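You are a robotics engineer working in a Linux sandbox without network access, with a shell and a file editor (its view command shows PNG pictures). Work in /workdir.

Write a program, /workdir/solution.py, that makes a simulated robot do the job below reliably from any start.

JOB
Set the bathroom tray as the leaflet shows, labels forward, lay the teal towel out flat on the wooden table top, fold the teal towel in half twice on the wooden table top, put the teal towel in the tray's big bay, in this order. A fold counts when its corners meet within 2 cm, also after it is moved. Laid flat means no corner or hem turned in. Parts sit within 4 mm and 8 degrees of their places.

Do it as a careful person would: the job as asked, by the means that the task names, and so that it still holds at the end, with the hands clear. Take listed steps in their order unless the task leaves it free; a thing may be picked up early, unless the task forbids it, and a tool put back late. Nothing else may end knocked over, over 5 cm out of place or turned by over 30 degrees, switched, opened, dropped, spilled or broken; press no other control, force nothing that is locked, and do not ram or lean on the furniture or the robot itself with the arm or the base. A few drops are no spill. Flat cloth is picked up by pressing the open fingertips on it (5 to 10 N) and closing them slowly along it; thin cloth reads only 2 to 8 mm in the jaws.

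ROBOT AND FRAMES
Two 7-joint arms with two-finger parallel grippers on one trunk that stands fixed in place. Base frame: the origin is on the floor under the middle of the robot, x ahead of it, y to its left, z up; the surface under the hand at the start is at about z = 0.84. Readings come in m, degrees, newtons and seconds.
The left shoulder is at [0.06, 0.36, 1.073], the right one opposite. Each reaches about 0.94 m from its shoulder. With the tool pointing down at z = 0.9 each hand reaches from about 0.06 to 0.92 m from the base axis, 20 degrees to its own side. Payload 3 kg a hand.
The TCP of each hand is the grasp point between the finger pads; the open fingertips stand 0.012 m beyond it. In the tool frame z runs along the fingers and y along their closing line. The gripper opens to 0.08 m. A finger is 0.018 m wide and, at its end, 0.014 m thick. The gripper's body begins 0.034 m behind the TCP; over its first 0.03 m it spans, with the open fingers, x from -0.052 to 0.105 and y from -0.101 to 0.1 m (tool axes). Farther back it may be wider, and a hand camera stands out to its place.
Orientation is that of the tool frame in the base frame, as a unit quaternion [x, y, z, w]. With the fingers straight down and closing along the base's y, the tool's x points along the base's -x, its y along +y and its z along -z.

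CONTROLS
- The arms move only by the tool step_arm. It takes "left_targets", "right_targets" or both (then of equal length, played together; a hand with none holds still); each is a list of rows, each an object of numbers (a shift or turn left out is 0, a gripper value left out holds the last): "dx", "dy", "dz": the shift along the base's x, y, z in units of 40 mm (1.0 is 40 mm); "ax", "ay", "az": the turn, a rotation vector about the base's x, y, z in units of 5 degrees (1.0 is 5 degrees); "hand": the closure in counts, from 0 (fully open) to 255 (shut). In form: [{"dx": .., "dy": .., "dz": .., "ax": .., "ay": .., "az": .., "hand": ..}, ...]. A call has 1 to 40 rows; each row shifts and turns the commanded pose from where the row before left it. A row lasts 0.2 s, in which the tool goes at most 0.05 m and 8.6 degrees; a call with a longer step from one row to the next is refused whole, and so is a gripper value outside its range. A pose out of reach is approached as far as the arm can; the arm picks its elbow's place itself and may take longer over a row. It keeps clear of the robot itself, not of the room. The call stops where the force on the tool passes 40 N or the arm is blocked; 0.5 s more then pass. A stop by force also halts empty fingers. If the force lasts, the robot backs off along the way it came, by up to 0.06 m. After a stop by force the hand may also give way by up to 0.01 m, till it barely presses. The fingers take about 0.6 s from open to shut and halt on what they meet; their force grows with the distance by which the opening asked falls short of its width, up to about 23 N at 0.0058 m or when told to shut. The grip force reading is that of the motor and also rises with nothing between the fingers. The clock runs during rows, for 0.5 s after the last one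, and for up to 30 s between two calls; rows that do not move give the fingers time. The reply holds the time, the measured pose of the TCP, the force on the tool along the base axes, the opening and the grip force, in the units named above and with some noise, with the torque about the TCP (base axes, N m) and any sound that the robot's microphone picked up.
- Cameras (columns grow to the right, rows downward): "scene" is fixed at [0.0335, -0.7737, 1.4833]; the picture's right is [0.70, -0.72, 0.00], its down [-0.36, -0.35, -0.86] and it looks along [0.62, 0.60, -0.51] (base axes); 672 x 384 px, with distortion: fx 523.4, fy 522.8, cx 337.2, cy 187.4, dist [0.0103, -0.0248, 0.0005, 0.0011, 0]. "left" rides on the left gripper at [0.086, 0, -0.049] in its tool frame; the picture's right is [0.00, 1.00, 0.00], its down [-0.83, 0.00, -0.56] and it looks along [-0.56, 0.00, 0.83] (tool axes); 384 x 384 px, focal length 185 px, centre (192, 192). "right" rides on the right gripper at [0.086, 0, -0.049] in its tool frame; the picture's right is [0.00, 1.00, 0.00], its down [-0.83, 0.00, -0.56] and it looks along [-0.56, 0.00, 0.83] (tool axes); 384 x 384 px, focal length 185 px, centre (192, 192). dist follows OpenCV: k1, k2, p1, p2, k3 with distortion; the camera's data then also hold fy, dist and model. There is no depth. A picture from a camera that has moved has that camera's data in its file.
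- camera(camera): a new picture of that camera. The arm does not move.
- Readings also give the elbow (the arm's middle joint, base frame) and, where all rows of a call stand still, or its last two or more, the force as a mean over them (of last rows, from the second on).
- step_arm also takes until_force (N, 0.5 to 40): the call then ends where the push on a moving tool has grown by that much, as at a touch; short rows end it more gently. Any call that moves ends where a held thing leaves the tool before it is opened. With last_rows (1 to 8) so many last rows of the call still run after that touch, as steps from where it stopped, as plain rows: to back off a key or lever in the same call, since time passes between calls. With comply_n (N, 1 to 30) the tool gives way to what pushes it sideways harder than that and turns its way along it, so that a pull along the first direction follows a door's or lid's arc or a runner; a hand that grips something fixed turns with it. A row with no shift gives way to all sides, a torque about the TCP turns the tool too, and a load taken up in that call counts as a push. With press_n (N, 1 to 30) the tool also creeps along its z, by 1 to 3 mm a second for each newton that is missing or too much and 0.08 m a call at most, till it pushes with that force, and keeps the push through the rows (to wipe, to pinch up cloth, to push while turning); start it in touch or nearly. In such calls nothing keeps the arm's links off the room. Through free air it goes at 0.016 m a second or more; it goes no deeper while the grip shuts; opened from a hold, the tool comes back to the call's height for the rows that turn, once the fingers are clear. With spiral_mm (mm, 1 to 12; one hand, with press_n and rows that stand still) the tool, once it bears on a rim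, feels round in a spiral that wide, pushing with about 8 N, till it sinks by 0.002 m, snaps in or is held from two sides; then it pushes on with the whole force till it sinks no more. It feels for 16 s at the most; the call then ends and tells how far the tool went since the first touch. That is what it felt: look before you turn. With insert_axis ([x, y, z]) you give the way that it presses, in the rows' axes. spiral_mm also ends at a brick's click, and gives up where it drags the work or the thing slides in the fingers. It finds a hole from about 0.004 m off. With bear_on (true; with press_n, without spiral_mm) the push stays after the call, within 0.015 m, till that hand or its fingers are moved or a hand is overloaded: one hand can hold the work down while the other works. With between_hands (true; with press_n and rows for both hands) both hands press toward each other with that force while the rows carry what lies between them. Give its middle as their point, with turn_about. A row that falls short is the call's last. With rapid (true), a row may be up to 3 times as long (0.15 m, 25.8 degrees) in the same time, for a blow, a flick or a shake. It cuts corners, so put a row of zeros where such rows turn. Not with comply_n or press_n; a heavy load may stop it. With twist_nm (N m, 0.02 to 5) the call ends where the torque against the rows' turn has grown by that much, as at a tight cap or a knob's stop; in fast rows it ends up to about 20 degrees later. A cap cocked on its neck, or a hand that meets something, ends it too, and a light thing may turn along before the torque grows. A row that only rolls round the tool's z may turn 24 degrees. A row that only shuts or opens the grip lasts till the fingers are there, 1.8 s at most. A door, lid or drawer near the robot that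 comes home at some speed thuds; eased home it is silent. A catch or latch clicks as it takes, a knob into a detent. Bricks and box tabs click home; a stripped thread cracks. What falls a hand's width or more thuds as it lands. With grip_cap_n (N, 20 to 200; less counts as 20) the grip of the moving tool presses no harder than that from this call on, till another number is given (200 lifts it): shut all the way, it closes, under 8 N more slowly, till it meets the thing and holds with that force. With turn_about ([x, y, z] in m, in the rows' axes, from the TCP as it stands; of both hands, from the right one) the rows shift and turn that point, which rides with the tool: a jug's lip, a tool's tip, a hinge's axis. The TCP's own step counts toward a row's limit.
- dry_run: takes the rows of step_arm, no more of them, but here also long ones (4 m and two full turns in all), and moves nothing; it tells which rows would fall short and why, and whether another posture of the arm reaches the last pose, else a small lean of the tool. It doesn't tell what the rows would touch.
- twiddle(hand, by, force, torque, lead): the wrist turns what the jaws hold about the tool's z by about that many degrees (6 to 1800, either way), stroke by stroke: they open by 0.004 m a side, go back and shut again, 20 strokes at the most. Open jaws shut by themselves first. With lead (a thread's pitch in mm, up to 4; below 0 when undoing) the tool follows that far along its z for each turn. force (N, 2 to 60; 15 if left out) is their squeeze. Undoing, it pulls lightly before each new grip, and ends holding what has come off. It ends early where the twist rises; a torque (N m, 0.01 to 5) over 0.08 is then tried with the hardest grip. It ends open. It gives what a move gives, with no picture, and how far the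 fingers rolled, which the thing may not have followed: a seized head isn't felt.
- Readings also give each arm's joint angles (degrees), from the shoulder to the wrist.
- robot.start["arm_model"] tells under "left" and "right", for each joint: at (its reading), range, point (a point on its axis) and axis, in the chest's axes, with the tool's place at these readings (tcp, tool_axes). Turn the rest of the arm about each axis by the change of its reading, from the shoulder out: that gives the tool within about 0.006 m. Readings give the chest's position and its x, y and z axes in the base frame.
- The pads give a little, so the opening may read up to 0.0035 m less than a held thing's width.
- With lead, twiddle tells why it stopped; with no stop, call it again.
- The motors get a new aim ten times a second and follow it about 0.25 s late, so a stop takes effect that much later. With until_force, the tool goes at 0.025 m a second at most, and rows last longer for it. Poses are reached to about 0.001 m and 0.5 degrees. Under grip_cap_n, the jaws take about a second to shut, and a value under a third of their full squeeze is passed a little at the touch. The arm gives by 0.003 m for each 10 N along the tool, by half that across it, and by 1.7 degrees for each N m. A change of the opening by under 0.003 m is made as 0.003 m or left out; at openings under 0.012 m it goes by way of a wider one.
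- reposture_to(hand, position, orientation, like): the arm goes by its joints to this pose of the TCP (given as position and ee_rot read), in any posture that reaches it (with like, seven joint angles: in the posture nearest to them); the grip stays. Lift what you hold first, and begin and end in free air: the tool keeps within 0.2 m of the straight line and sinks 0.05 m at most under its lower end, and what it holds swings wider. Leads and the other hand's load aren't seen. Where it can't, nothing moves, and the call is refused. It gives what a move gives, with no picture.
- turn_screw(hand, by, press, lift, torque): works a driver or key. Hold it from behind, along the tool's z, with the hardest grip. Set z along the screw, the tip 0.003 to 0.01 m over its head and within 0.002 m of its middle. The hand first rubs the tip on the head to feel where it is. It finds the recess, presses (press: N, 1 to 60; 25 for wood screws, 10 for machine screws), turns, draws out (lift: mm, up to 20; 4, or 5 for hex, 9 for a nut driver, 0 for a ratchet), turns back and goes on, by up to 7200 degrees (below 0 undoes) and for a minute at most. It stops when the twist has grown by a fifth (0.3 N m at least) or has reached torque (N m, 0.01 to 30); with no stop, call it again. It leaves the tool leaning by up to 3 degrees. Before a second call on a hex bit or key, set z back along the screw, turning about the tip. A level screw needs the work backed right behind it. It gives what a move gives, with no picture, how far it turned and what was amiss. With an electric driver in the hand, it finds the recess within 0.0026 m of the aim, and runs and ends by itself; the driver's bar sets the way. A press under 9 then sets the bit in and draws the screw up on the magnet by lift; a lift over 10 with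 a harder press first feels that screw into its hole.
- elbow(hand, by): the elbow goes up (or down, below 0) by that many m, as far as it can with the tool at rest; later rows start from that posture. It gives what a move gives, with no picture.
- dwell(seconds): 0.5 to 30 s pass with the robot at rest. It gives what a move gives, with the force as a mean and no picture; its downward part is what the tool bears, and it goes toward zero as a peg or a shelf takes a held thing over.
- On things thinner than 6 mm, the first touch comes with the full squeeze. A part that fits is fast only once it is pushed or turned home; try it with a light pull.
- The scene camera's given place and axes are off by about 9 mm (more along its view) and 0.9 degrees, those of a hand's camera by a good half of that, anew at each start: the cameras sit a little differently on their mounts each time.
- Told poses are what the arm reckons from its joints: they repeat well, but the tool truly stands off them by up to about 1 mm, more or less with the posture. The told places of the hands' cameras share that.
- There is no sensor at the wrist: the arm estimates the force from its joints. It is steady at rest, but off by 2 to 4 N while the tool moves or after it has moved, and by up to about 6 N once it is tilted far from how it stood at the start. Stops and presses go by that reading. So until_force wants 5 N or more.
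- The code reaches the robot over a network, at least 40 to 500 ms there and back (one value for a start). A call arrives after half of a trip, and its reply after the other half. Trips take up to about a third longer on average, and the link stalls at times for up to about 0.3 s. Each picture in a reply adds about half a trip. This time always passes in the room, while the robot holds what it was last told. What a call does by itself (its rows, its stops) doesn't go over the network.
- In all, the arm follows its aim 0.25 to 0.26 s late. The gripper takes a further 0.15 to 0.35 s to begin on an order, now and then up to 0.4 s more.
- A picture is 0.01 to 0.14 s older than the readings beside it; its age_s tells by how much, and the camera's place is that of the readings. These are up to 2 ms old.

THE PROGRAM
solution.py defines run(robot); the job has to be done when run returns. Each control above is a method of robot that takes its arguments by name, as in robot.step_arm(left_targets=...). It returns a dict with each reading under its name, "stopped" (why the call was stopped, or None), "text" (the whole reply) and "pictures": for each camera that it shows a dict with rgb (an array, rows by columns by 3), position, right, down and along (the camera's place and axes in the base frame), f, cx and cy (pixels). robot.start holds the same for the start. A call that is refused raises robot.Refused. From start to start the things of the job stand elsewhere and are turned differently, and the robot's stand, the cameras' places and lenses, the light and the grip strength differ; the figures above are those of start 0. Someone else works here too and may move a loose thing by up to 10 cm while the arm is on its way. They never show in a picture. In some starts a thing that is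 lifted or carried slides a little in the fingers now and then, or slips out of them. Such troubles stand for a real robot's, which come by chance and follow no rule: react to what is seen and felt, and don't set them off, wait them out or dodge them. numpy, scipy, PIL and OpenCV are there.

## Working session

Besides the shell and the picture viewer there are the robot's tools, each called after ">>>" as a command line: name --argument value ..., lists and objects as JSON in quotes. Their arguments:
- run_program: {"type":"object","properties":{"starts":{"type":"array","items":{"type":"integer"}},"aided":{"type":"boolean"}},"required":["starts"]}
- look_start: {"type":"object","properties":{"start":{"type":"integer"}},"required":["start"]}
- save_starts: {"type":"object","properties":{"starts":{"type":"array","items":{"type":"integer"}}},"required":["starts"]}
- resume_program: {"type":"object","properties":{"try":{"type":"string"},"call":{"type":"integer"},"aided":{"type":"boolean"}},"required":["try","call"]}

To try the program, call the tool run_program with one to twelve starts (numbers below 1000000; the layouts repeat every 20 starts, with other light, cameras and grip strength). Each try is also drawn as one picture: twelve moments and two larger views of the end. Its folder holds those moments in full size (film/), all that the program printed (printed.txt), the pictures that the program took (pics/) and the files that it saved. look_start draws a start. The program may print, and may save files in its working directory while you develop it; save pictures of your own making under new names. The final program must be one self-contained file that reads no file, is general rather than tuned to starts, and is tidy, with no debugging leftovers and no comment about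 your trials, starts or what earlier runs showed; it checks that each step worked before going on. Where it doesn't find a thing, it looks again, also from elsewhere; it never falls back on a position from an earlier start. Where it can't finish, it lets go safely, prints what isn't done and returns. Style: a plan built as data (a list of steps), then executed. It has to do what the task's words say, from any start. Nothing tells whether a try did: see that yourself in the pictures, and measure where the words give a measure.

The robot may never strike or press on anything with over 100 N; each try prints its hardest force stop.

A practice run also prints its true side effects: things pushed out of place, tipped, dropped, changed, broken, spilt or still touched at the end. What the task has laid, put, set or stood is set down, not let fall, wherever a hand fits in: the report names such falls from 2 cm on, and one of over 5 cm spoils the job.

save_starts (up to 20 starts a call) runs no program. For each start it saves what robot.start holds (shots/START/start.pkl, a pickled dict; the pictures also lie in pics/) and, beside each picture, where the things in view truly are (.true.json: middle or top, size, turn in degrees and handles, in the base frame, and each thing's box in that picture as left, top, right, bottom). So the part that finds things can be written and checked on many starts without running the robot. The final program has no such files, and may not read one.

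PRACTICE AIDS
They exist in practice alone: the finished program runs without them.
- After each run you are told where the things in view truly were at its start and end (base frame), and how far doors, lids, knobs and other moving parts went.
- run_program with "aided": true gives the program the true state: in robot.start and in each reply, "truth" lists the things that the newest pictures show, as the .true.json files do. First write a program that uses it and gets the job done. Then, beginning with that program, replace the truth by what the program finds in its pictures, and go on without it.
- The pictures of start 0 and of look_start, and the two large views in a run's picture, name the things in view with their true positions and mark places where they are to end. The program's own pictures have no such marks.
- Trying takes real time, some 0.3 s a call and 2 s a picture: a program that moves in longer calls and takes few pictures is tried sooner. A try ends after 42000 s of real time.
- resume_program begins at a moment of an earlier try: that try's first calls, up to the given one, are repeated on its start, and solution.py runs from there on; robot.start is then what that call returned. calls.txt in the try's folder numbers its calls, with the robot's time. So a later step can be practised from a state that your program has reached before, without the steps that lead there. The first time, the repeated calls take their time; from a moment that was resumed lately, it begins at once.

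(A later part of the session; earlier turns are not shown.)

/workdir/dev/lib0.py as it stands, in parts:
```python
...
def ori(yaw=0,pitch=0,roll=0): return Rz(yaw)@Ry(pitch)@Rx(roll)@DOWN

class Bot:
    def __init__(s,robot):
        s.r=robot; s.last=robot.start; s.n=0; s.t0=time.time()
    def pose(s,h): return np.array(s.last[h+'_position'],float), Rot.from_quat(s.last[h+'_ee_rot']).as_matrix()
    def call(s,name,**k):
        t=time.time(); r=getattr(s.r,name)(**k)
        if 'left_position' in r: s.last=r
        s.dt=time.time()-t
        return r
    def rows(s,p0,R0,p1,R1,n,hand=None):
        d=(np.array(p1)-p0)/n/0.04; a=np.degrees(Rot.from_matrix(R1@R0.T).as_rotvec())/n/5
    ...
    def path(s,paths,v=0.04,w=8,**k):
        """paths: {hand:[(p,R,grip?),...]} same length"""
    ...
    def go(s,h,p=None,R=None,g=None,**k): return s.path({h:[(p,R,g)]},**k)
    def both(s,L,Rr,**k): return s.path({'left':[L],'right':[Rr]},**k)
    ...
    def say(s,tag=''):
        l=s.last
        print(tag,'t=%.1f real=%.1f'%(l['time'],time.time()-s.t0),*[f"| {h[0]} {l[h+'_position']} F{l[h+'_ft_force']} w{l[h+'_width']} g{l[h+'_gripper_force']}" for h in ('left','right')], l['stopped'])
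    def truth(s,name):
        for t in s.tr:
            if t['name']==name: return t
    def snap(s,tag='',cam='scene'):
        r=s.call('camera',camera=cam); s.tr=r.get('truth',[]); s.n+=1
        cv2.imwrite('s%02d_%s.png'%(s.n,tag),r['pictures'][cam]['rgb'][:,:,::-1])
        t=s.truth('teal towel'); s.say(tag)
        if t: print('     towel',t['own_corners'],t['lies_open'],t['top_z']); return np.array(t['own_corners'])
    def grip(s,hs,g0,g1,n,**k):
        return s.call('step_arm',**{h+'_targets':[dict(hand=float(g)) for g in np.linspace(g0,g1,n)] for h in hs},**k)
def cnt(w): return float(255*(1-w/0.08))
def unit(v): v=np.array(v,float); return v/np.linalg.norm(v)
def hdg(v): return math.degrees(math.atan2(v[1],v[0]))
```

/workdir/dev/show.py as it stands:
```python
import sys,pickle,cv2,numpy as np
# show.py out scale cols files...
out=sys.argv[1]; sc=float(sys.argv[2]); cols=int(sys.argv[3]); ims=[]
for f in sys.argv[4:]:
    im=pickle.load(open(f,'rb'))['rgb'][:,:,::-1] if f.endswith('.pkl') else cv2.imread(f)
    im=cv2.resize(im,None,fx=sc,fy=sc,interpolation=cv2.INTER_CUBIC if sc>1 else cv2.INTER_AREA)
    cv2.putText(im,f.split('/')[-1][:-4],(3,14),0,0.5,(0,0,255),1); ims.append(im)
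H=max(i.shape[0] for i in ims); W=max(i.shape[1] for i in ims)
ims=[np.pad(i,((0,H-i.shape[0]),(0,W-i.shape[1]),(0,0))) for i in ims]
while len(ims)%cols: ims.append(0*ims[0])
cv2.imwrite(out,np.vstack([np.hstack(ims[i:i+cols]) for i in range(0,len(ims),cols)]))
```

View /workdir/v/a.png

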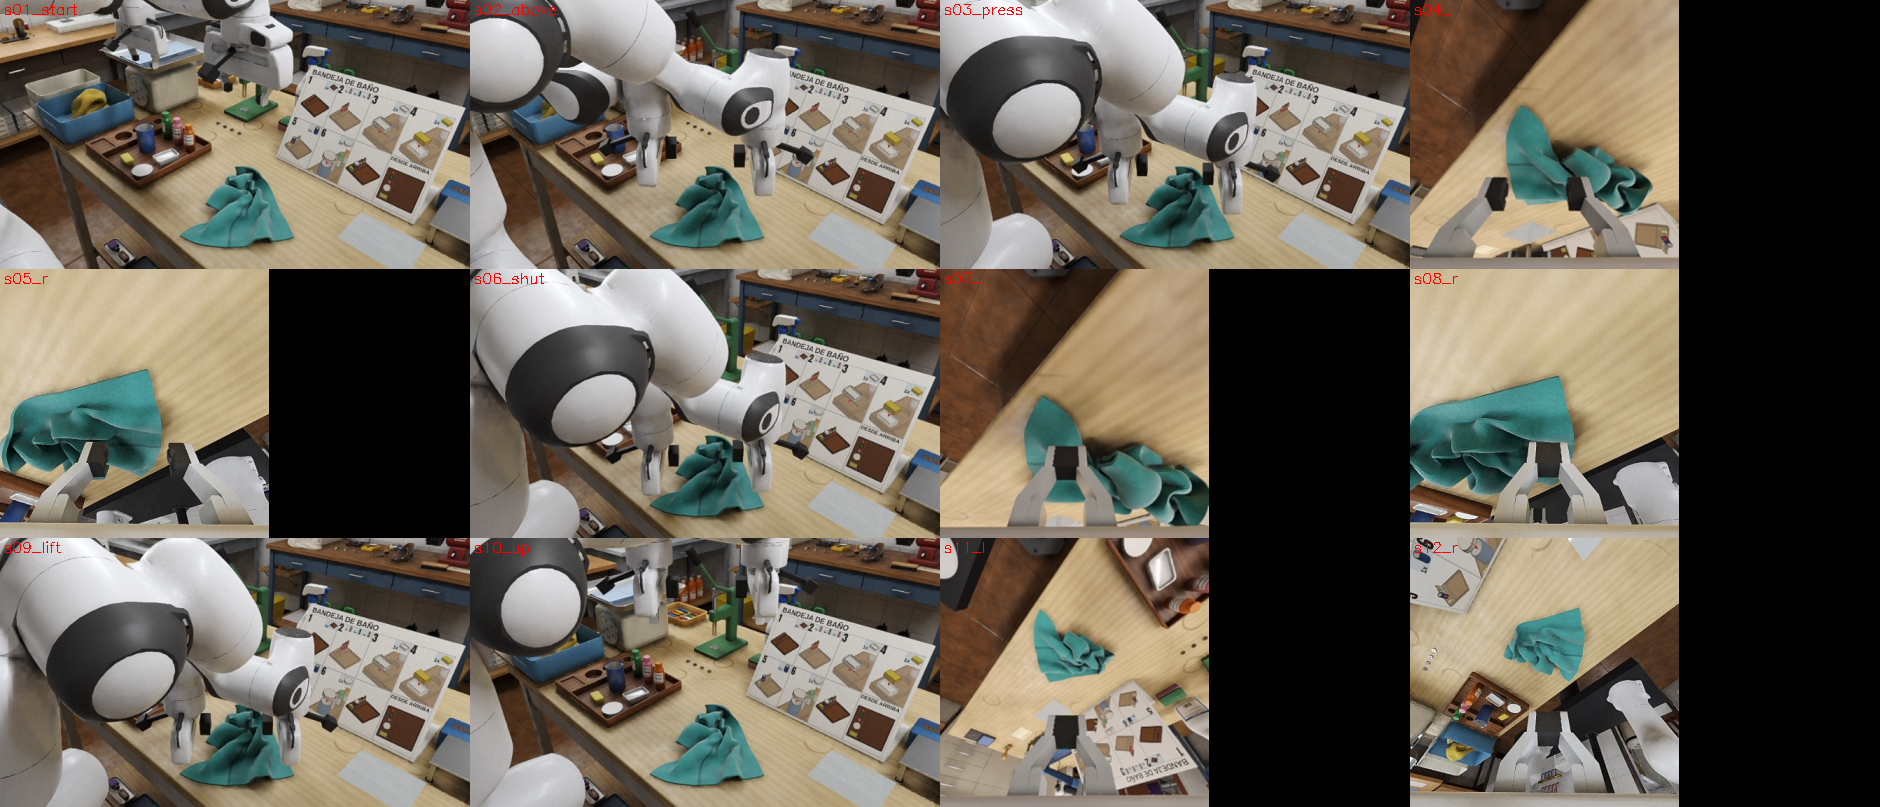

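```bash
cd /workdir
python3 - <<'EOF'
import re
s=open('dev/lib0.py').read()
s=s.replace("class Bot:","""_log=open('log.txt','a')
def print(*a):
    _log.write(' '.join(str(x) for x in a)+'\\n'); _log.flush()
STD=('position','ee_rot','ft_force','moment','width','gripper_force','joint angles','elbow','joints allow','chest','time','mean force')
def notes(r): return [l for l in r['text'].split('\\n') if not any(k in l.split(':')[0] for k in STD)]
class Bot:""")
s=s.replace("        s.dt=time.time()-t\n","        s.dt=time.time()-t\n        if name!='camera' and notes(r): print('   NOTE',name,notes(r))\n")
s=s.replace("s.n=0; s.t0","s.n=0; s.tr=robot.start.get('truth',[]); s.t0")
open('dev/lib0.py','w').write(s)
EOF
cat > dev/e3.py <<'EOF'
def run(robot):
    b=Bot(robot); b.say(); print(notes(robot.start))
    b.call('dry_run',left_targets=[dict(dz=-3.5)])
    b.call('dry_run',right_targets=[dict(dz=-3.5)])
    b.call('dry_run',left_targets=[dict(dz=-3.5)],right_targets=[dict(dz=-3.5)])
    print(b.last['left_joint angles'],b.last['right_joint angles'],b.last['left_elbow'],b.last['right_elbow'])
    p=b.pose('right')[0]; b.go('right',[p[0],p[1],0.87]); b.say()
    p=b.pose('left')[0]; b.go('left',[p[0],p[1],0.87]); b.say()
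    print(b.last['left_joint angles'],b.last['right_joint angles'],b.last['left_elbow'],b.last['right_elbow'])
    b.snap()
EOF
cat dev/lib0.py dev/e3.py > solution.py; head -4 runs/004_start0/calls.txt
```

```text
1 0.1 s camera
2 4.4 s step_arm
3 4.6 s camera
4 7.3 s step_arm
```

>>> resume_program --try "004_start0" --call 2 --aided true

```text
start 0: the program ran to its end; ended at 10 s after 6 calls; force stops 0; side effects: none; picture: runs/005_start0/film.png
truly, at the start (base frame, m): shampoo refill middle [0.64, 0.005, 0.894], turned -60.0 degrees; shower gel refill middle [0.64, 0.12, 0.894], turned -125.0 degrees; body lotion refill middle [0.64, 0.062, 0.894], turned -70.0 degrees; tooth mug middle [0.55, 0.11, 0.887], turned -90.0 degrees; china soap dish middle [0.555, 0.018, 0.856], turned -10.0 degrees; lemon soap middle [0.467, 0.095, 0.856], turned -102.0 degrees; mug cover middle [0.465, 0.01, 0.854], turned -90.0 degrees; teal towel middle [0.561, -0.287, 0.86], its own corners [[0.641, -0.198, 0.843], [0.567, -0.272, 0.843], [0.389, -0.252, 0.843], [0.569, -0.449, 0.843]], 35% lying open; wooden table top top [0.795, -0.3, 0.84], turned -90.0 degrees; tray's big bay top [0.555, 0.064, 0.846], turned -90.0 degrees; wooden bathroom tray middle [0.555, 0.11, 0.855], turned -90.0 degrees; stud press lever middle [0.906, 0.06, 1.162], turned to -0.0 degrees (shut 0.0, open 38.0); face towel middle [0.82, 0.38, 1.039], its own corners [[0.952, 0.314, 1.037], [0.951, 0.319, 1.042], [0.69, 0.32, 1.043], [0.691, 0.316, 1.037]], 52% lying open; laundry scale pan middle [0.82, 0.38, 1.035], slid to 0.0003 (shut 0.0, open 0.03); press stud middle [0.83, 0.075, 0.842], turned 90.0 degrees; yellow t-shirt middle [0.518, 0.407, 0.89], its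 own corners (two of the hem, then the upper outer ends) [[0.51, 0.487, 0.858], [0.521, 0.416, 0.857], [0.42, 0.358, 0.857], [0.594, 0.462, 0.857]], the middle of its top edge [0.494, 0.32, 0.864], 20% lying open
truly, at the end (base frame, m): shampoo refill middle [0.64, 0.005, 0.894], turned -60.0 degrees; shower gel refill middle [0.64, 0.12, 0.894], turned -125.0 degrees; body lotion refill middle [0.64, 0.062, 0.894], turned -70.0 degrees; tooth mug middle [0.55, 0.11, 0.887], turned -90.0 degrees; china soap dish middle [0.555, 0.018, 0.856], turned -10.0 degrees; lemon soap middle [0.467, 0.095, 0.856], turned -102.0 degrees; mug cover middle [0.465, 0.01, 0.854], turned -90.0 degrees; teal towel middle [0.561, -0.287, 0.86], its own corners [[0.641, -0.198, 0.843], [0.567, -0.272, 0.843], [0.389, -0.252, 0.843], [0.569, -0.449, 0.843]], 35% lying open; wooden table top top [0.795, -0.3, 0.84], turned -90.0 degrees; tray's big bay top [0.555, 0.064, 0.846], turned -90.0 degrees; film sleeve middle [0.7, -0.6, 0.84], its own corners [[0.76, -0.68, 0.84], [0.76, -0.52, 0.84], [0.64, -0.52, 0.84], [0.64, -0.68, 0.84]], 100% lying open; bathroom tray leaflet middle [0.895, -0.425, 0.973], turned -90.0 degrees; wooden bathroom tray middle [0.555, 0.11, 0.855], turned -90.0 degrees
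truly, parts that move: stud press lever turns from 0 (shut) to 38 (open) degrees: -0 at the start, -0 to -0 on the way, -0 at the end; laundry scale pan slides from 0 (shut) to 30 (open) mm: 0.3 at the start, 0.3 to 0.3 on the way, 0.3 at the end
```

```bash
cd /workdir; R=$(ls -d runs/* | tail -1); cat $R/log.txt | cut -c1-450
```

```text
 t=4.4 real=0.0 | l [0.4232, -0.2445, 1.0062] F[-0.6, -1.4, -2.6] w0.045 g0.1 | r [0.5624, -0.4212, 0.999] F[-0.1, 0.1, 0.7] w0.045 g0.1 None
['left hand out of reach, approached as far as the arm can: row 17 (row 17: the arm would meet the other arm; short by 0.02 m and 2.0 degrees)']
   NOTE dry_run ['every row is in reach']
   NOTE dry_run ['every row is in reach']
   NOTE dry_run ['every row is in reach']
[43.4, 32.9, 20.2, 83.2, -11.8, 66.2, 20.1] [5.0, -1.9, -11.9, 132.1, -0.5, 49.9, -139.2] [0.2118, 0.177, 1.2959] [0.132, -0.3709, 1.391]
 t=8.8 real=10.2 | l [0.4228, -0.2446, 1.0061] F[0.4, -2.1, -1.6] w0.045 g0.0 | r [0.5625, -0.4221, 0.8712] F[0.3, -0.6, 0.2] w0.045 g0.1 None
 t=10.2 real=14.3 | l [0.4224, -0.245, 0.8713] F[-1.8, 0.2, -1.8] w0.045 g0.1 | r [0.5623, -0.422, 0.8713] F[0.4, 0.1, 0.2] w0.045 g0.1 None
[44.6, 42.4, 17.8, 88.3, -15.1, 51.9, 22.1] [113.5, -24.1, -122.7, 134.4, -34.6, 37.3, -115.3] [0.235, 0.1519, 1.253] [0.1909, -0.488, 1.3432]
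 t=10.2 real=15.8 | l [0.4224, -0.245, 0.8713] F[-1.8, 0.2, -1.8] w0.045 g0.1 | r [0.5623, -0.422, 0.8713] F[0.4, 0.1, 0.2] w0.045 g0.1 None
     towel [[0.641, -0.198, 0.843], [0.567, -0.272, 0.843], [0.389, -0.252, 0.843], [0.569, -0.449, 0.843]] 0.35 0.909
```

```bash
cd /workdir && cat > dev/e4.py <<'EOF'
def run(robot):
    b=Bot(robot)
    C=b.snap('start'); A,B=C[2,:2],C[3,:2]
    e=unit(A-B); n=np.array([-e[1],e[0]]); 
    if n@(C[0,:2]-A)<0: n=-n
    pa=A-e*0.025+n*0.012; pb=B+e*0.025+n*0.012
    yl=hdg(-e); yr=hdg(e)
    RL=ori(yl,-20); RR=ori(yr,-20)
    b.both(([*pa,0.865],RL),([*pb,0.865],RR),w=4); b.say('low')
    r=b.grip(['left','right'],cnt(0.045),cnt(0.045),6,press_n=7);  b.snap('press')
    b.snap('l','left'); b.snap('r','right')
    r=b.grip(['left','right'],cnt(0.045),255,10,press_n=7); b.snap('shut')
    b.snap('l','left'); b.snap('r','right')
    b.both(([*pa,0.92],RL),([*pb,0.92],RR),v=0.02); b.snap('lift')
    b.both(([*(pa+n*0.08),1.2],RL),([*(pb+n*0.08),1.2],RR),v=0.03); b.snap('up')
    b.snap('l','left'); b.snap('r','right')
EOF
cat dev/lib0.py dev/e4.py > solution.py; cat runs/005_start0/calls.txt
cat > dev/last.sh <<'EOF'
#!/bin/bash
# last.sh scale cols [n-th last]
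cd /workdir; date; R=$(ls -d runs/* | tail -${3:-1} | head -1); echo $R; cat $R/log.txt | cut -c1-330;  python3 dev/show.py v/a.png ${1:-0.7} ${2:-4} $R/s[0-9]*.png
EOF
chmod +x dev/last.sh
```

```text
1 0.1 s camera
2 4.4 s step_arm
3 4.6 s dry_run
4 4.7 s dry_run
5 4.9 s dry_run
6 8.8 s step_arm
7 10.2 s step_arm
8 10.4 s camera
```

>>> resume_program --try "005_start0" --call 7 --aided true

```text
start 0: the program ran to its end; ended at 28 s after 16 calls; force stops 0; side effects: teal towel is still touched; picture: runs/006_start0/film.png
truly, at the start (base frame, m): shampoo refill middle [0.64, 0.005, 0.894], turned -60.0 degrees; shower gel refill middle [0.64, 0.12, 0.894], turned -125.0 degrees; body lotion refill middle [0.64, 0.062, 0.894], turned -70.0 degrees; tooth mug middle [0.55, 0.11, 0.887], turned -90.0 degrees; china soap dish middle [0.555, 0.018, 0.856], turned -10.0 degrees; lemon soap middle [0.467, 0.095, 0.856], turned -102.0 degrees; mug cover middle [0.465, 0.01, 0.854], turned -90.0 degrees; teal towel middle [0.561, -0.287, 0.86], its own corners [[0.641, -0.198, 0.843], [0.567, -0.272, 0.843], [0.389, -0.252, 0.843], [0.569, -0.449, 0.843]], 35% lying open; wooden table top top [0.795, -0.3, 0.84], turned -90.0 degrees; tray's big bay top [0.555, 0.064, 0.846], turned -90.0 degrees; wooden bathroom tray middle [0.555, 0.11, 0.855], turned -90.0 degrees; stud press lever middle [0.906, 0.06, 1.162], turned to -0.0 degrees (shut 0.0, open 38.0); face towel middle [0.82, 0.38, 1.039], its own corners [[0.952, 0.314, 1.037], [0.951, 0.319, 1.042], [0.69, 0.32, 1.043], [0.691, 0.316, 1.037]], 52% lying open; laundry scale pan middle [0.82, 0.38, 1.035], slid to 0.0003 (shut 0.0, open 0.03); press stud middle [0.83, 0.075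, 0.842], turned 90.0 degrees; yellow t-shirt middle [0.518, 0.407, 0.89], its own corners (two of the hem, then the upper outer ends) [[0.51, 0.487, 0.858], [0.521, 0.416, 0.857], [0.42, 0.358, 0.857], [0.594, 0.462, 0.857]], the middle of its top edge [0.494, 0.32, 0.864], 20% lying open
truly, at the end (base frame, m): shampoo refill middle [0.64, 0.005, 0.894], turned -60.0 degrees; shower gel refill middle [0.64, 0.12, 0.894], turned -125.0 degrees; body lotion refill middle [0.64, 0.062, 0.894], turned -70.0 degrees; tooth mug middle [0.55, 0.11, 0.887], turned -90.0 degrees; china soap dish middle [0.555, 0.018, 0.856], turned -10.0 degrees; lemon soap middle [0.467, 0.095, 0.856], turned -102.0 degrees; mug cover middle [0.465, 0.01, 0.854], turned -90.0 degrees; teal towel middle [0.561, -0.29, 1.013], its own corners [[0.701, -0.341, 0.843], [0.52, -0.252, 0.843], [0.455, -0.19, 1.193], [0.631, -0.391, 1.189]], 19% lying open; wooden table top top [0.795, -0.3, 0.84], turned -90.0 degrees; tray's big bay top [0.555, 0.064, 0.846], turned -90.0 degrees; bathroom tray leaflet middle [0.895, -0.425, 0.973], turned -90.0 degrees; film sleeve middle [0.7, -0.6, 0.84], its own corners [[0.76, -0.68, 0.84], [0.76, -0.52, 0.84], [0.64, -0.52, 0.84], [0.64, -0.68, 0.84]], 100% lying open
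truly, parts that move: stud press lever turns from 0 (shut) to 38 (open) degrees: -0 at the start, -0 to -0 on the way, -0 at the end; laundry scale pan slides from 0 (shut) to 30 (open) mm: 0.3 at the start, 0.3 to 0.3 on the way, 0.3 at the end
```

```bash
/workdir/dev/last.sh 0.7 4
```

```text
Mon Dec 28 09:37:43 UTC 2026
runs/006_start0
start t=10.2 real=1.7 | l [0.4225, -0.2449, 0.8712] F[-1.8, 0.2, -1.8] w0.045 g0.1 | r [0.5621, -0.4219, 0.8714] F[0.4, 0.1, 0.2] w0.045 g0.1 None
     towel [[0.641, -0.198, 0.843], [0.567, -0.272, 0.843], [0.389, -0.252, 0.843], [0.569, -0.449, 0.843]] 0.35 0.909
low t=12.5 real=10.7 | l [0.4147, -0.2616, 0.8643] F[0.7, 0.0, -2.0] w0.045 g0.1 | r [0.5611, -0.422, 0.8648] F[0.4, 1.2, 1.7] w0.045 g0.1 None
press t=14.3 real=27.1 | l [0.4185, -0.2667, 0.8566] F[0.9, 1.3, 6.2] w0.045 g0.1 | r [0.5594, -0.4204, 0.8585] F[0.7, 0.9, 2.2] w0.045 g0.0 None
     towel [[0.641, -0.198, 0.843], [0.567, -0.272, 0.843], [0.39, -0.258, 0.843], [0.569, -0.448, 0.843]] 0.34 0.909
l t=14.3 real=30.4 | l [0.4185, -0.2667, 0.8566] F[0.9, 1.3, 6.2] w0.045 g0.1 | r [0.5594, -0.4204, 0.8585] F[0.7, 0.9, 2.2] w0.045 g0.0 None
     towel [[0.641, -0.198, 0.843], [0.567, -0.272, 0.843], [0.39, -0.258, 0.843], [0.569, -0.448, 0.843]] 0.34 0.909
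r t=14.3 real=33.4 | l [0.4185, -0.2667, 0.8566] F[0.9, 1.3, 6.2] w0.045 g0.1 | r [0.5594, -0.4204, 0.8585] F[0.7, 0.9, 2.2] w0.045 g0.0 None
     towel [[0.641, -0.198, 0.843], [0.567, -0.272, 0.843], [0.39, -0.258, 0.843], [0.569, -0.448, 0.843]] 0.34 0.909
shut t=21.9 real=98.3 | l [0.4179, -0.2669, 0.8569] F[-1.1, -1.1, 7.4] w0.0048 g22.9 | r [0.5596, -0.4192, 0.857] F[0.3, 2.1, 7.9] w0.0046 g22.7 None
     towel [[0.641, -0.198, 0.843], [0.567, -0.272, 0.843], [0.399, -0.249, 0.849], [0.571, -0.442, 0.847]] 0.33 0.906
l t=21.9 real=101.7 | l [0.4179, -0.2669, 0.8569] F[-1.1, -1.1, 7.4] w0.0048 g22.9 | r [0.5596, -0.4192, 0.857] F[0.3, 2.1, 7.9] w0.0046 g22.7 None
     towel [[0.641, -0.198, 0.843], [0.567, -0.272, 0.843], [0.399, -0.249, 0.849], [0.571, -0.442, 0.847]] 0.33 0.906
r t=21.9 real=105.0 | l [0.4179, -0.2669, 0.8569] F[-1.1, -1.1, 7.4] w0.0048 g22.9 | r [0.5596, -0.4192, 0.857] F[0.3, 2.1, 7.9] w0.0046 g22.7 None
     towel [[0.641, -0.198, 0.843], [0.567, -0.272, 0.843], [0.399, -0.249, 0.849], [0.571, -0.442, 0.847]] 0.33 0.906
lift t=24.8 real=132.4 | l [0.415, -0.2614, 0.9137] F[-0.4, -1.0, -2.1] w0.0047 g23.4 | r [0.5599, -0.4229, 0.9172] F[0.3, 0.3, 0.6] w0.0044 g23.2 None
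     towel [[0.641, -0.198, 0.843], [0.567, -0.272, 0.843], [0.396, -0.244, 0.906], [0.571, -0.445, 0.907]] 0.32 0.921
up t=27.7 real=160.4 | l [0.474, -0.2078, 1.2004] F[-0.4, -1.1, -1.6] w0.0047 g23.1 | r [0.6199, -0.3692, 1.2002] F[0.4, 1.7, -0.3] w0.0044 g22.3 None
     towel [[0.701, -0.341, 0.843], [0.52, -0.252, 0.843], [0.455, -0.19, 1.193], [0.631, -0.391, 1.189]] 0.19 1.203
l t=27.7 real=163.5 | l [0.474, -0.2078, 1.2004] F[-0.4, -1.1, -1.6] w0.0047 g23.1 | r [0.6199, -0.3692, 1.2002] F[0.4, 1.7, -0.3] w0.0044 g22.3 None
     towel [[0.701, -0.341, 0.843], [0.52, -0.252, 0.843], [0.455, -0.19, 1.193], [0.631, -0.391, 1.189]] 0.19 1.203
r t=27.7 real=166.4 | l [0.474, -0.2078, 1.2004] F[-0.4, -1.1, -1.6] w0.0047 g23.1 | r [0.6199, -0.3692, 1.2002] F[0.4, 1.7, -0.3] w0.0044 g22.3 None
     towel [[0.701, -0.341, 0.843], [0.52, -0.252, 0.843], [0.455, -0.19, 1.193], [0.631, -0.391, 1.189]] 0.19 1.203
```

View /workdir/v/a.png

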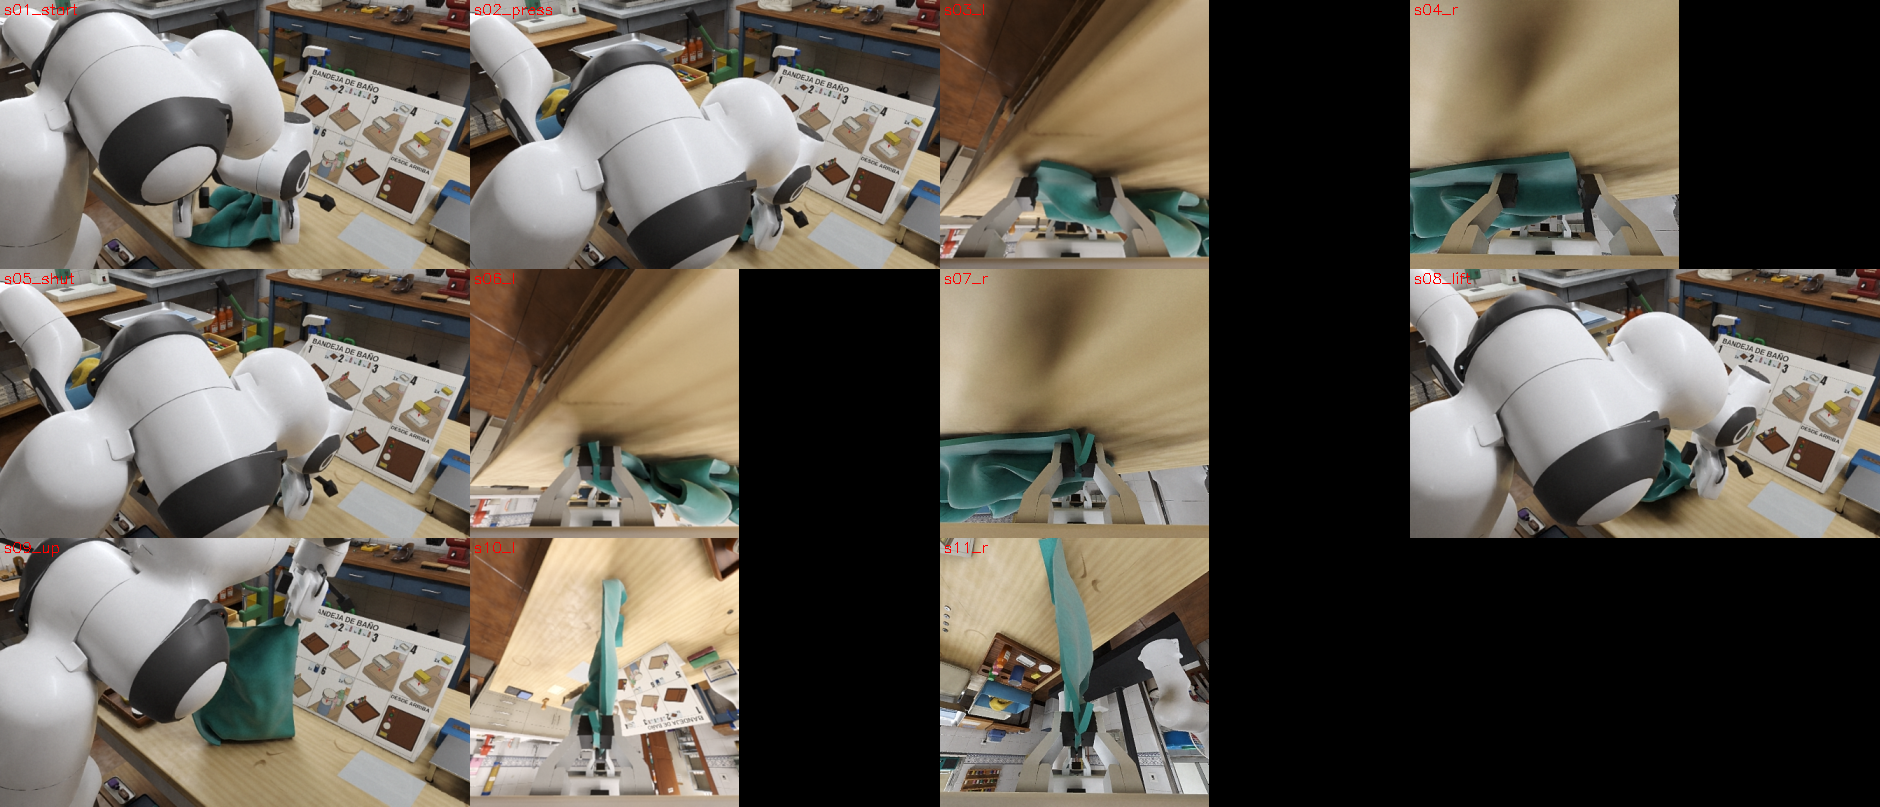

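```bash
cd /workdir && cat > dev/e5.py <<'EOF'
def run(robot):
    b=Bot(robot)
    pl,RL=b.pose('left'); pr,RR=b.pose('right')
    e=unit(pl-pr)
    b.both((pl+[0,0,0.1]+e*0.005,RL),(pr+[0,0,0.1]-e*0.005,RR),v=0.04); b.snap('up')
    b.both((pl+[0,0,0.17]+e*0.012,RL),(pr+[0,0,0.17]-e*0.012,RR),v=0.04); b.snap('up')
    b.call('dwell',seconds=1); b.snap('up')
    b.snap('l','left'); b.snap('r','right')
EOF
cat dev/lib0.py dev/e5.py > solution.py; tail -5 runs/006_start0/calls.txt
```

```text
19 24.9 s camera
20 27.7 s step_arm
21 27.8 s camera
22 28.1 s camera
23 28.3 s camera
```

>>> resume_program --try "006_start0" --call 20 --aided true

```text
start 0: the program ran to its end; ended at 33 s after 8 calls; force stops 0; side effects: teal towel is still touched; picture: runs/007_start0/film.png
truly, at the start (base frame, m): shampoo refill middle [0.64, 0.005, 0.894], turned -60.0 degrees; shower gel refill middle [0.64, 0.12, 0.894], turned -125.0 degrees; body lotion refill middle [0.64, 0.062, 0.894], turned -70.0 degrees; tooth mug middle [0.55, 0.11, 0.887], turned -90.0 degrees; china soap dish middle [0.555, 0.018, 0.856], turned -10.0 degrees; lemon soap middle [0.467, 0.095, 0.856], turned -102.0 degrees; mug cover middle [0.465, 0.01, 0.854], turned -90.0 degrees; teal towel middle [0.561, -0.287, 0.86], its own corners [[0.641, -0.198, 0.843], [0.567, -0.272, 0.843], [0.389, -0.252, 0.843], [0.569, -0.449, 0.843]], 35% lying open; wooden table top top [0.795, -0.3, 0.84], turned -90.0 degrees; tray's big bay top [0.555, 0.064, 0.846], turned -90.0 degrees; wooden bathroom tray middle [0.555, 0.11, 0.855], turned -90.0 degrees; stud press lever middle [0.906, 0.06, 1.162], turned to -0.0 degrees (shut 0.0, open 38.0); face towel middle [0.82,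 0.38, 1.039], its own corners [[0.952, 0.314, 1.037], [0.951, 0.319, 1.042], [0.69, 0.32, 1.043], [0.691, 0.316, 1.037]], 52% lying open; laundry scale pan middle [0.82, 0.38, 1.035], slid to 0.0003 (shut 0.0, open 0.03); press stud middle [0.83, 0.075, 0.842], turned 90.0 degrees; yellow t-shirt middle [0.518, 0.407, 0.89], its own corners (two of the hem, then the upper outer ends) [[0.51, 0.487, 0.858], [0.521, 0.416, 0.857], [0.42, 0.358, 0.857], [0.594, 0.462, 0.857]], the middle of its top edge [0.494, 0.32, 0.864], 20% lying open
truly, at the end (base frame, m): shampoo refill middle [0.64, 0.005, 0.894], turned -60.0 degrees; shower gel refill middle [0.64, 0.12, 0.894], turned -125.0 degrees; body lotion refill middle [0.64, 0.062, 0.894], turned -70.0 degrees; tooth mug middle [0.55, 0.11, 0.887], turned -90.0 degrees; china soap dish middle [0.555, 0.018, 0.856], turned -10.0 degrees; lemon soap middle [0.467, 0.095, 0.856], turned -102.0 degrees; mug cover middle [0.465, 0.01, 0.854], turned -90.0 degrees; teal towel middle [0.547, -0.276, 1.167], its own corners [[0.641, -0.353, 0.945], [0.415, -0.214, 0.995], [0.447, -0.181, 1.363], [0.637, -0.398, 1.331]], 10% lying open; wooden table top top [0.795, -0.3, 0.84], turned -90.0 degrees; tray's big bay top [0.555, 0.064, 0.846], turned -90.0 degrees
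truly, parts that move: stud press lever turns from 0 (shut) to 38 (open) degrees: -0 at the start, -0 to -0 on the way, -0 at the end; laundry scale pan slides from 0 (shut) to 30 (open) mm: 0.3 at the start, 0.3 to 0.3 on the way, 0.3 at the end
```

```bash
/workdir/dev/last.sh 0.7 3
```

```text
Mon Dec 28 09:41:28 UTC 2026
runs/007_start0
up t=28.9 real=10.3 | l [0.4709, -0.2047, 1.3001] F[0.8, -0.1, -0.4] w0.0047 g22.7 | r [0.6231, -0.3727, 1.3005] F[0.4, 0.9, 0.5] w0.0044 g23.0 None
     towel [[0.645, -0.398, 0.903], [0.425, -0.214, 0.923], [0.452, -0.187, 1.293], [0.634, -0.395, 1.289]] 0.1 1.303
   NOTE step_arm ['right hand out of reach, approached as far as the arm can: row 2 (row 2: the arm is stretched; short by 0.028 m and 0.0 degrees)']
up t=30.6 real=22.1 | l [0.4665, -0.1988, 1.3698] F[1.6, -0.7, -4.1] w0.0047 g22.5 | r [0.626, -0.3749, 1.3415] F[-1.2, 1.7, 1.0] w0.0044 g22.7 None
     towel [[0.636, -0.36, 0.945], [0.423, -0.21, 0.993], [0.447, -0.181, 1.363], [0.637, -0.398, 1.331]] 0.11 1.37
up t=32.5 real=33.0 | l [0.4663, -0.1991, 1.3701] F[1.4, -0.7, -3.8] w0.0047 g22.8 | r [0.6259, -0.3751, 1.3416] F[-1.0, 1.8, 1.0] w0.0044 g23.6 None
     towel [[0.639, -0.355, 0.944], [0.411, -0.212, 0.995], [0.447, -0.181, 1.363], [0.637, -0.398, 1.331]] 0.1 1.37
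l t=32.5 real=35.6 | l [0.4663, -0.1991, 1.3701] F[1.4, -0.7, -3.8] w0.0047 g22.8 | r [0.6259, -0.3751, 1.3416] F[-1.0, 1.8, 1.0] w0.0044 g23.6 None
     towel [[0.636, -0.359, 0.944], [0.414, -0.216, 0.995], [0.447, -0.181, 1.363], [0.637, -0.398, 1.331]] 0.1 1.37
r t=32.5 real=37.8 | l [0.4663, -0.1991, 1.3701] F[1.4, -0.7, -3.8] w0.0047 g22.8 | r [0.6259, -0.3751, 1.3416] F[-1.0, 1.8, 1.0] w0.0044 g23.6 None
     towel [[0.638, -0.357, 0.944], [0.415, -0.217, 0.995], [0.447, -0.181, 1.363], [0.637, -0.398, 1.331]] 0.1 1.37
```

View /workdir/v/a.png

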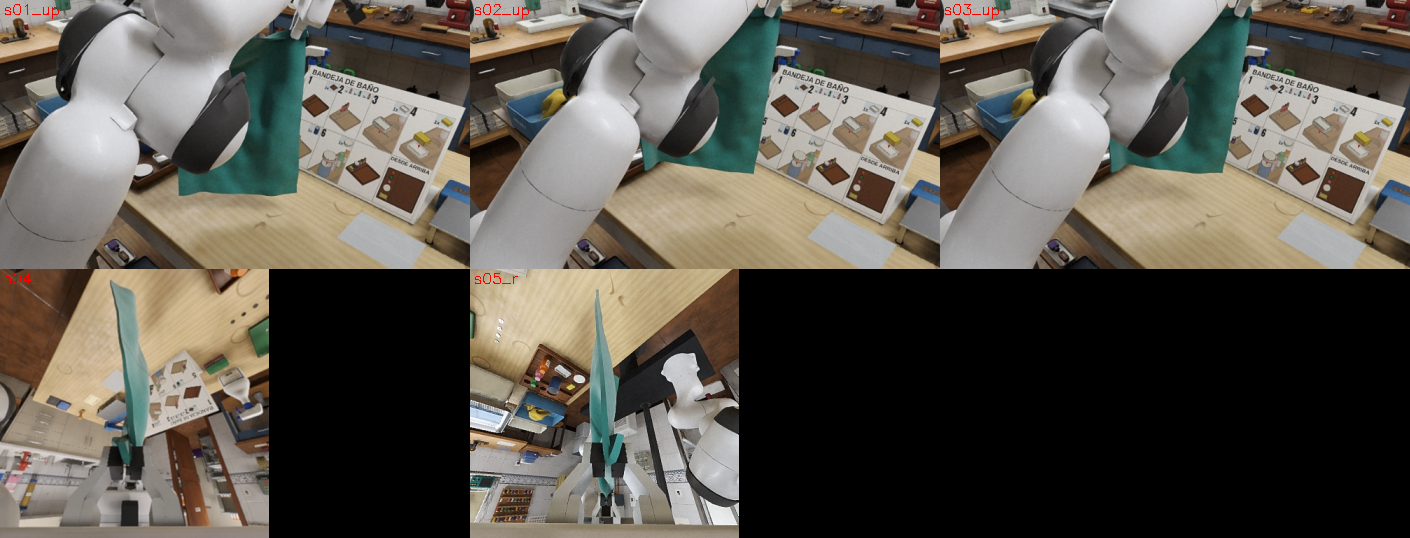

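```bash
cd /workdir
cat >> dev/lib0.py <<'EOF'
SH={'left':np.array([0.06,0.36,1.073]),'right':np.array([0.06,-0.36,1.073])}
def wrist_d(h,p,R):
    v=np.array(p)-0.207*R[:,2]-SH[h]; a=v@R[:,2]; return math.hypot(math.sqrt(v@v-a*a)-0.088,a)
def lean(h,p,R,lim=0.70):
    d=unit([*(np.array(p)-SH[h])[:2],0]); ax=np.array([d[1],-d[0],0])
    for a in range(0,70):
        Q=Rot.from_rotvec(ax*math.radians(a)).as_matrix()@R
        if wrist_d(h,p,Q)<=lim: break
    return Q
def tipz(R): return 0.012*abs(R[2,2])+0.009*abs(R[2,0])
def pinch(b,G,w0=0.045,n=4,f=7):
    """G {hand:(xy,R)}"""
    b.path({h:[([*G[h][0],0.84+0.05],G[h][1],cnt(w0)),([*G[h][0],0.84+0.0035+tipz(G[h][1])],G[h][1])] for h in G},v=0.03); b.say('down')
    b.grip(list(G),cnt(w0)+(255-cnt(w0))/n,255,n,press_n=f); b.say('shut')
def scene_geo(b):
    T=b.truth('wooden table top')['top']; return T[0]-0.415, T[1]+0.26
EOF
cat > dev/e6.py <<'EOF'
def run(robot):
    b=Bot(robot)
    C=b.snap('start'); A,B=C[2,:2],C[3,:2]; xf,yt=scene_geo(b)
    e=unit(A-B); n=np.array([-e[1],e[0]]); 
    if n@(C[0,:2]-A)<0: n=-n
    pa=A-e*0.025+n*0.012; pb=B+e*0.025+n*0.012
    RL=ori(hdg(-e),-18); RR=ori(hdg(e),-18)
    b.both(([*pa,1.05],RL),([*pb,1.05],RR),v=0.05,w=8.5)
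    pinch(b,{'left':(pa,RL),'right':(pb,RR)}); b.snap('pinch')
    # lay: left hand from far to near
    end=np.array([xf+0.03,yt-0.22]); st=np.array([xf+0.35,yt-0.05]); off=0.245*unit([0.25,-1])
    yl=hdg(off); 
    def P(p,z):
        pl=[*p,z]; pr=[*(p+off),z]
        return (pl,lean('left',pl,ori(yl,-18))),(pr,lean('right',pr,ori(yl+180,-10)))
    W=[(([*(pa+n*0.03),1.0],RL),([*(pb+n*0.03),1.0],RR)),P(st*0.7+0.3*end,1.26),P(st,1.26)]
    b.path({'left':[w[0] for w in W],'right':[w[1] for w in W]},v=0.04); b.snap('hang')
    W=[P(st+(end-st)*t,1.23+(0.865-1.23)*t) for t in np.linspace(0,1,6)]
    b.path({'left':[w[0] for w in W],'right':[w[1] for w in W]},v=0.03); b.snap('laid')
    b.grip(['left','right'],cnt(0.05),cnt(0.05),1); b.snap('open')
    pl=b.pose('left')[0]; pr=b.pose('right')[0]
    b.path({'left':[(pl+[0,0,0.08],None),([xf+0.15,yt+0.05,1.15],ori(-20,0))],'right':[(pr+[0,0,0.08],None),([xf+0.22,yt-0.28,1.2],ori(90,0,-20))]},v=0.05,w=8.5); b.snap('clear'); b.snap('r','right')
EOF
cat dev/lib0.py dev/e6.py > solution.py
```

```text
(no output)
```

>>> run_program --starts '[0,16]' --aided true

```text
start 0: the program ran to its end; ended at 25 s after 14 calls; force stops 0; side effects: none; picture: runs/008_start0/film.png
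truly, at the start (base frame, m): shampoo refill middle [0.64, 0.005, 0.894], turned -60.0 degrees; shower gel refill middle [0.64, 0.12, 0.894], turned -125.0 degrees; body lotion refill middle [0.64, 0.062, 0.894], turned -70.0 degrees; tooth mug middle [0.55, 0.11, 0.887], turned -90.0 degrees; china soap dish middle [0.555, 0.018, 0.856], turned -10.0 degrees; lemon soap middle [0.467, 0.095, 0.856], turned -102.0 degrees; mug cover middle [0.465, 0.01, 0.854], turned -90.0 degrees; teal towel middle [0.561, -0.287, 0.86], its own corners [[0.641, -0.198, 0.843], [0.567, -0.272, 0.843], [0.389, -0.252, 0.843], [0.569, -0.449, 0.843]], 35% lying open; wooden table top top [0.795, -0.3, 0.84], turned -90.0 degrees; tray's big bay top [0.555, 0.064, 0.846], turned -90.0 degrees; wooden bathroom tray middle [0.555, 0.11, 0.855], turned -90.0 degrees; stud press lever middle [0.906, 0.06, 1.162], turned to -0.0 degrees (shut 0.0, open 38.0); face towel middle [0.82, 0.38, 1.039], its own corners [[0.952, 0.314, 1.037], [0.951, 0.319, 1.042], [0.69, 0.32, 1.043], [0.691, 0.316, 1.037]], 52% lying open; laundry scale pan middle [0.82, 0.38, 1.035], slid to 0.0003 (shut 0.0, open 0.03); press stud middle [0.83, 0.075, 0.842], turned 90.0 degrees; yellow t-shirt middle [0.518, 0.407, 0.89], its own corners (two of the hem, then the upper outer ends) [[0.51, 0.487, 0.858], [0.521, 0.416, 0.857], [0.42, 0.358, 0.857], [0.594, 0.462, 0.857]], the middle of its top edge [0.494, 0.32, 0.864], 20% lying open
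truly, at the end (base frame, m): shampoo refill middle [0.64, 0.005, 0.894], turned -60.0 degrees; shower gel refill middle [0.64, 0.12, 0.894], turned -125.0 degrees; body lotion refill middle [0.64, 0.062, 0.894], turned -70.0 degrees; tooth mug middle [0.55, 0.11, 0.887], turned -90.0 degrees; china soap dish middle [0.555, 0.018, 0.856], turned -10.0 degrees; lemon soap middle [0.467, 0.095, 0.856], turned -102.0 degrees; mug cover middle [0.465, 0.01, 0.854], turned -90.0 degrees; teal towel middle [0.597, -0.316, 0.844], its own corners [[0.762, -0.397, 0.844], [0.745, -0.106, 0.843], [0.371, -0.251, 0.848], [0.452, -0.529, 0.843]], 94% lying open; wooden table top top [0.795, -0.3, 0.84], turned -90.0 degrees; tray's big bay top [0.555, 0.064, 0.846], turned -90.0 degrees; wooden bathroom tray middle [0.555, 0.11, 0.855], turned -90.0 degrees; stud press lever middle [0.906, 0.06, 1.162], turned to -0.0 degrees (shut 0.0, open 38.0); bathroom tray leaflet middle [0.895, -0.425, 0.973], turned -90.0 degrees; press stud middle [0.83, 0.005, 0.842], turned 90.0 degrees; press stud middle [0.83, 0.04, 0.842], turned 90.0 degrees; press stud middle [0.83, -0.03, 0.842], turned 90.0 degrees
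truly, parts that move: stud press lever turns from 0 (shut) to 38 (open) degrees: -0 at the start, -0 to -0 on the way, -0 at the end; laundry scale pan slides from 0 (shut) to 30 (open) mm: 0.3 at the start, 0.3 to 0.3 on the way, 0.3 at the end; stud press ram slides from 0 (shut) to 46 (open) mm: -0 at the start, -0 to -0 on the way, -0 at the end; spray bottle trigger turns from 0 (shut) to 20 (open) degrees: -0 at the start, -0 to -0 on the way, -0 at the end

start 16: the program ran to its end; ended at 36 s after 14 calls; force stops 0; side effects: none; picture: runs/008_start16/film.png
truly, at the start (base frame, m): shampoo refill middle [0.54, -0.145, 0.894], turned -60.0 degrees; shower gel refill middle [0.521, -0.028, 0.894], turned 88.0 degrees; body lotion refill middle [0.54, -0.088, 0.894], turned -70.0 degrees; tooth mug middle [0.45, -0.04, 0.887], turned -90.0 degrees; china soap dish middle [0.455, -0.132, 0.856], turned -10.0 degrees; lemon soap middle [0.367, -0.055, 0.856], turned -102.0 degrees; mug cover middle [0.365, -0.14, 0.854], turned -90.0 degrees; teal towel middle [0.461, -0.437, 0.86], its own corners [[0.541, -0.348, 0.843], [0.467, -0.422, 0.843], [0.289, -0.402, 0.843], [0.469, -0.599, 0.843]], 35% lying open; wooden table top top [0.695, -0.45, 0.84], turned -90.0 degrees; tray's big bay top [0.455, -0.086, 0.846], turned -90.0 degrees; small cream tub middle [0.422, 0.451, 0.902], turned -90.0 degrees; yellow t-shirt middle [0.418, 0.257, 0.89], its own corners (two of the hem, then the upper outer ends) [[0.41, 0.337, 0.858], [0.421, 0.265, 0.857], [0.32, 0.208, 0.857], [0.494, 0.312, 0.857]], the middle of its top edge [0.394, 0.17, 0.864], 20% lying open; small blue tub middle [0.409, 0.261, 0.894], turned -90.0 degrees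; face towel middle [0.72, 0.23, 1.039], its own corners [[0.852, 0.164, 1.037], [0.851, 0.169, 1.042], [0.59, 0.17, 1.043], [0.591, 0.166, 1.037]], 52% lying open; laundry scale pan middle [0.72, 0.23, 1.035], slid to 0.0003 (shut 0.0, open 0.03); bathroom tray leaflet middle [0.795, -0.575, 0.973], turned -90.0 degrees
truly, at the end (base frame, m): shampoo refill middle [0.54, -0.145, 0.894], turned -60.0 degrees; shower gel refill middle [0.521, -0.028, 0.894], turned 88.0 degrees; body lotion refill middle [0.54, -0.088, 0.894], turned -70.0 degrees; tooth mug middle [0.45, -0.04, 0.887], turned -90.0 degrees; china soap dish middle [0.455, -0.132, 0.856], turned -10.0 degrees; lemon soap middle [0.367, -0.055, 0.856], turned -102.0 degrees; mug cover middle [0.365, -0.14, 0.854], turned -90.0 degrees; teal towel middle [0.484, -0.454, 0.845], its own corners [[0.696, -0.511, 0.843], [0.611, -0.235, 0.844], [0.274, -0.396, 0.849], [0.346, -0.675, 0.843]], 92% lying open; wooden table top top [0.695, -0.45, 0.84], turned -90.0 degrees; tray's big bay top [0.455, -0.086, 0.846], turned -90.0 degrees; wooden bathroom tray middle [0.455, -0.04, 0.855], turned -90.0 degrees; stud press lever middle [0.806, -0.09, 1.162], turned to -0.0 degrees (shut 0.0, open 38.0); bathroom tray leaflet middle [0.795, -0.575, 0.973], turned -90.0 degrees; press stud middle [0.73, -0.145, 0.842], turned 90.0 degrees; press stud middle [0.73, -0.11, 0.842], turned 90.0 degrees; press stud middle [0.73, -0.18, 0.842], turned 90.0 degrees
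truly, parts that move: laundry scale pan slides from 0 (shut) to 30 (open) mm: 0.3 at the start, 0.3 to 0.3 on the way, 0.3 at the end; stud press lever turns from 0 (shut) to 38 (open) degrees: -0 at the start, -0 to -0 on the way, -0 at the end; spray bottle trigger turns from 0 (shut) to 20 (open) degrees: -0 at the start, -0 to -0 on the way, -0 at the end
```

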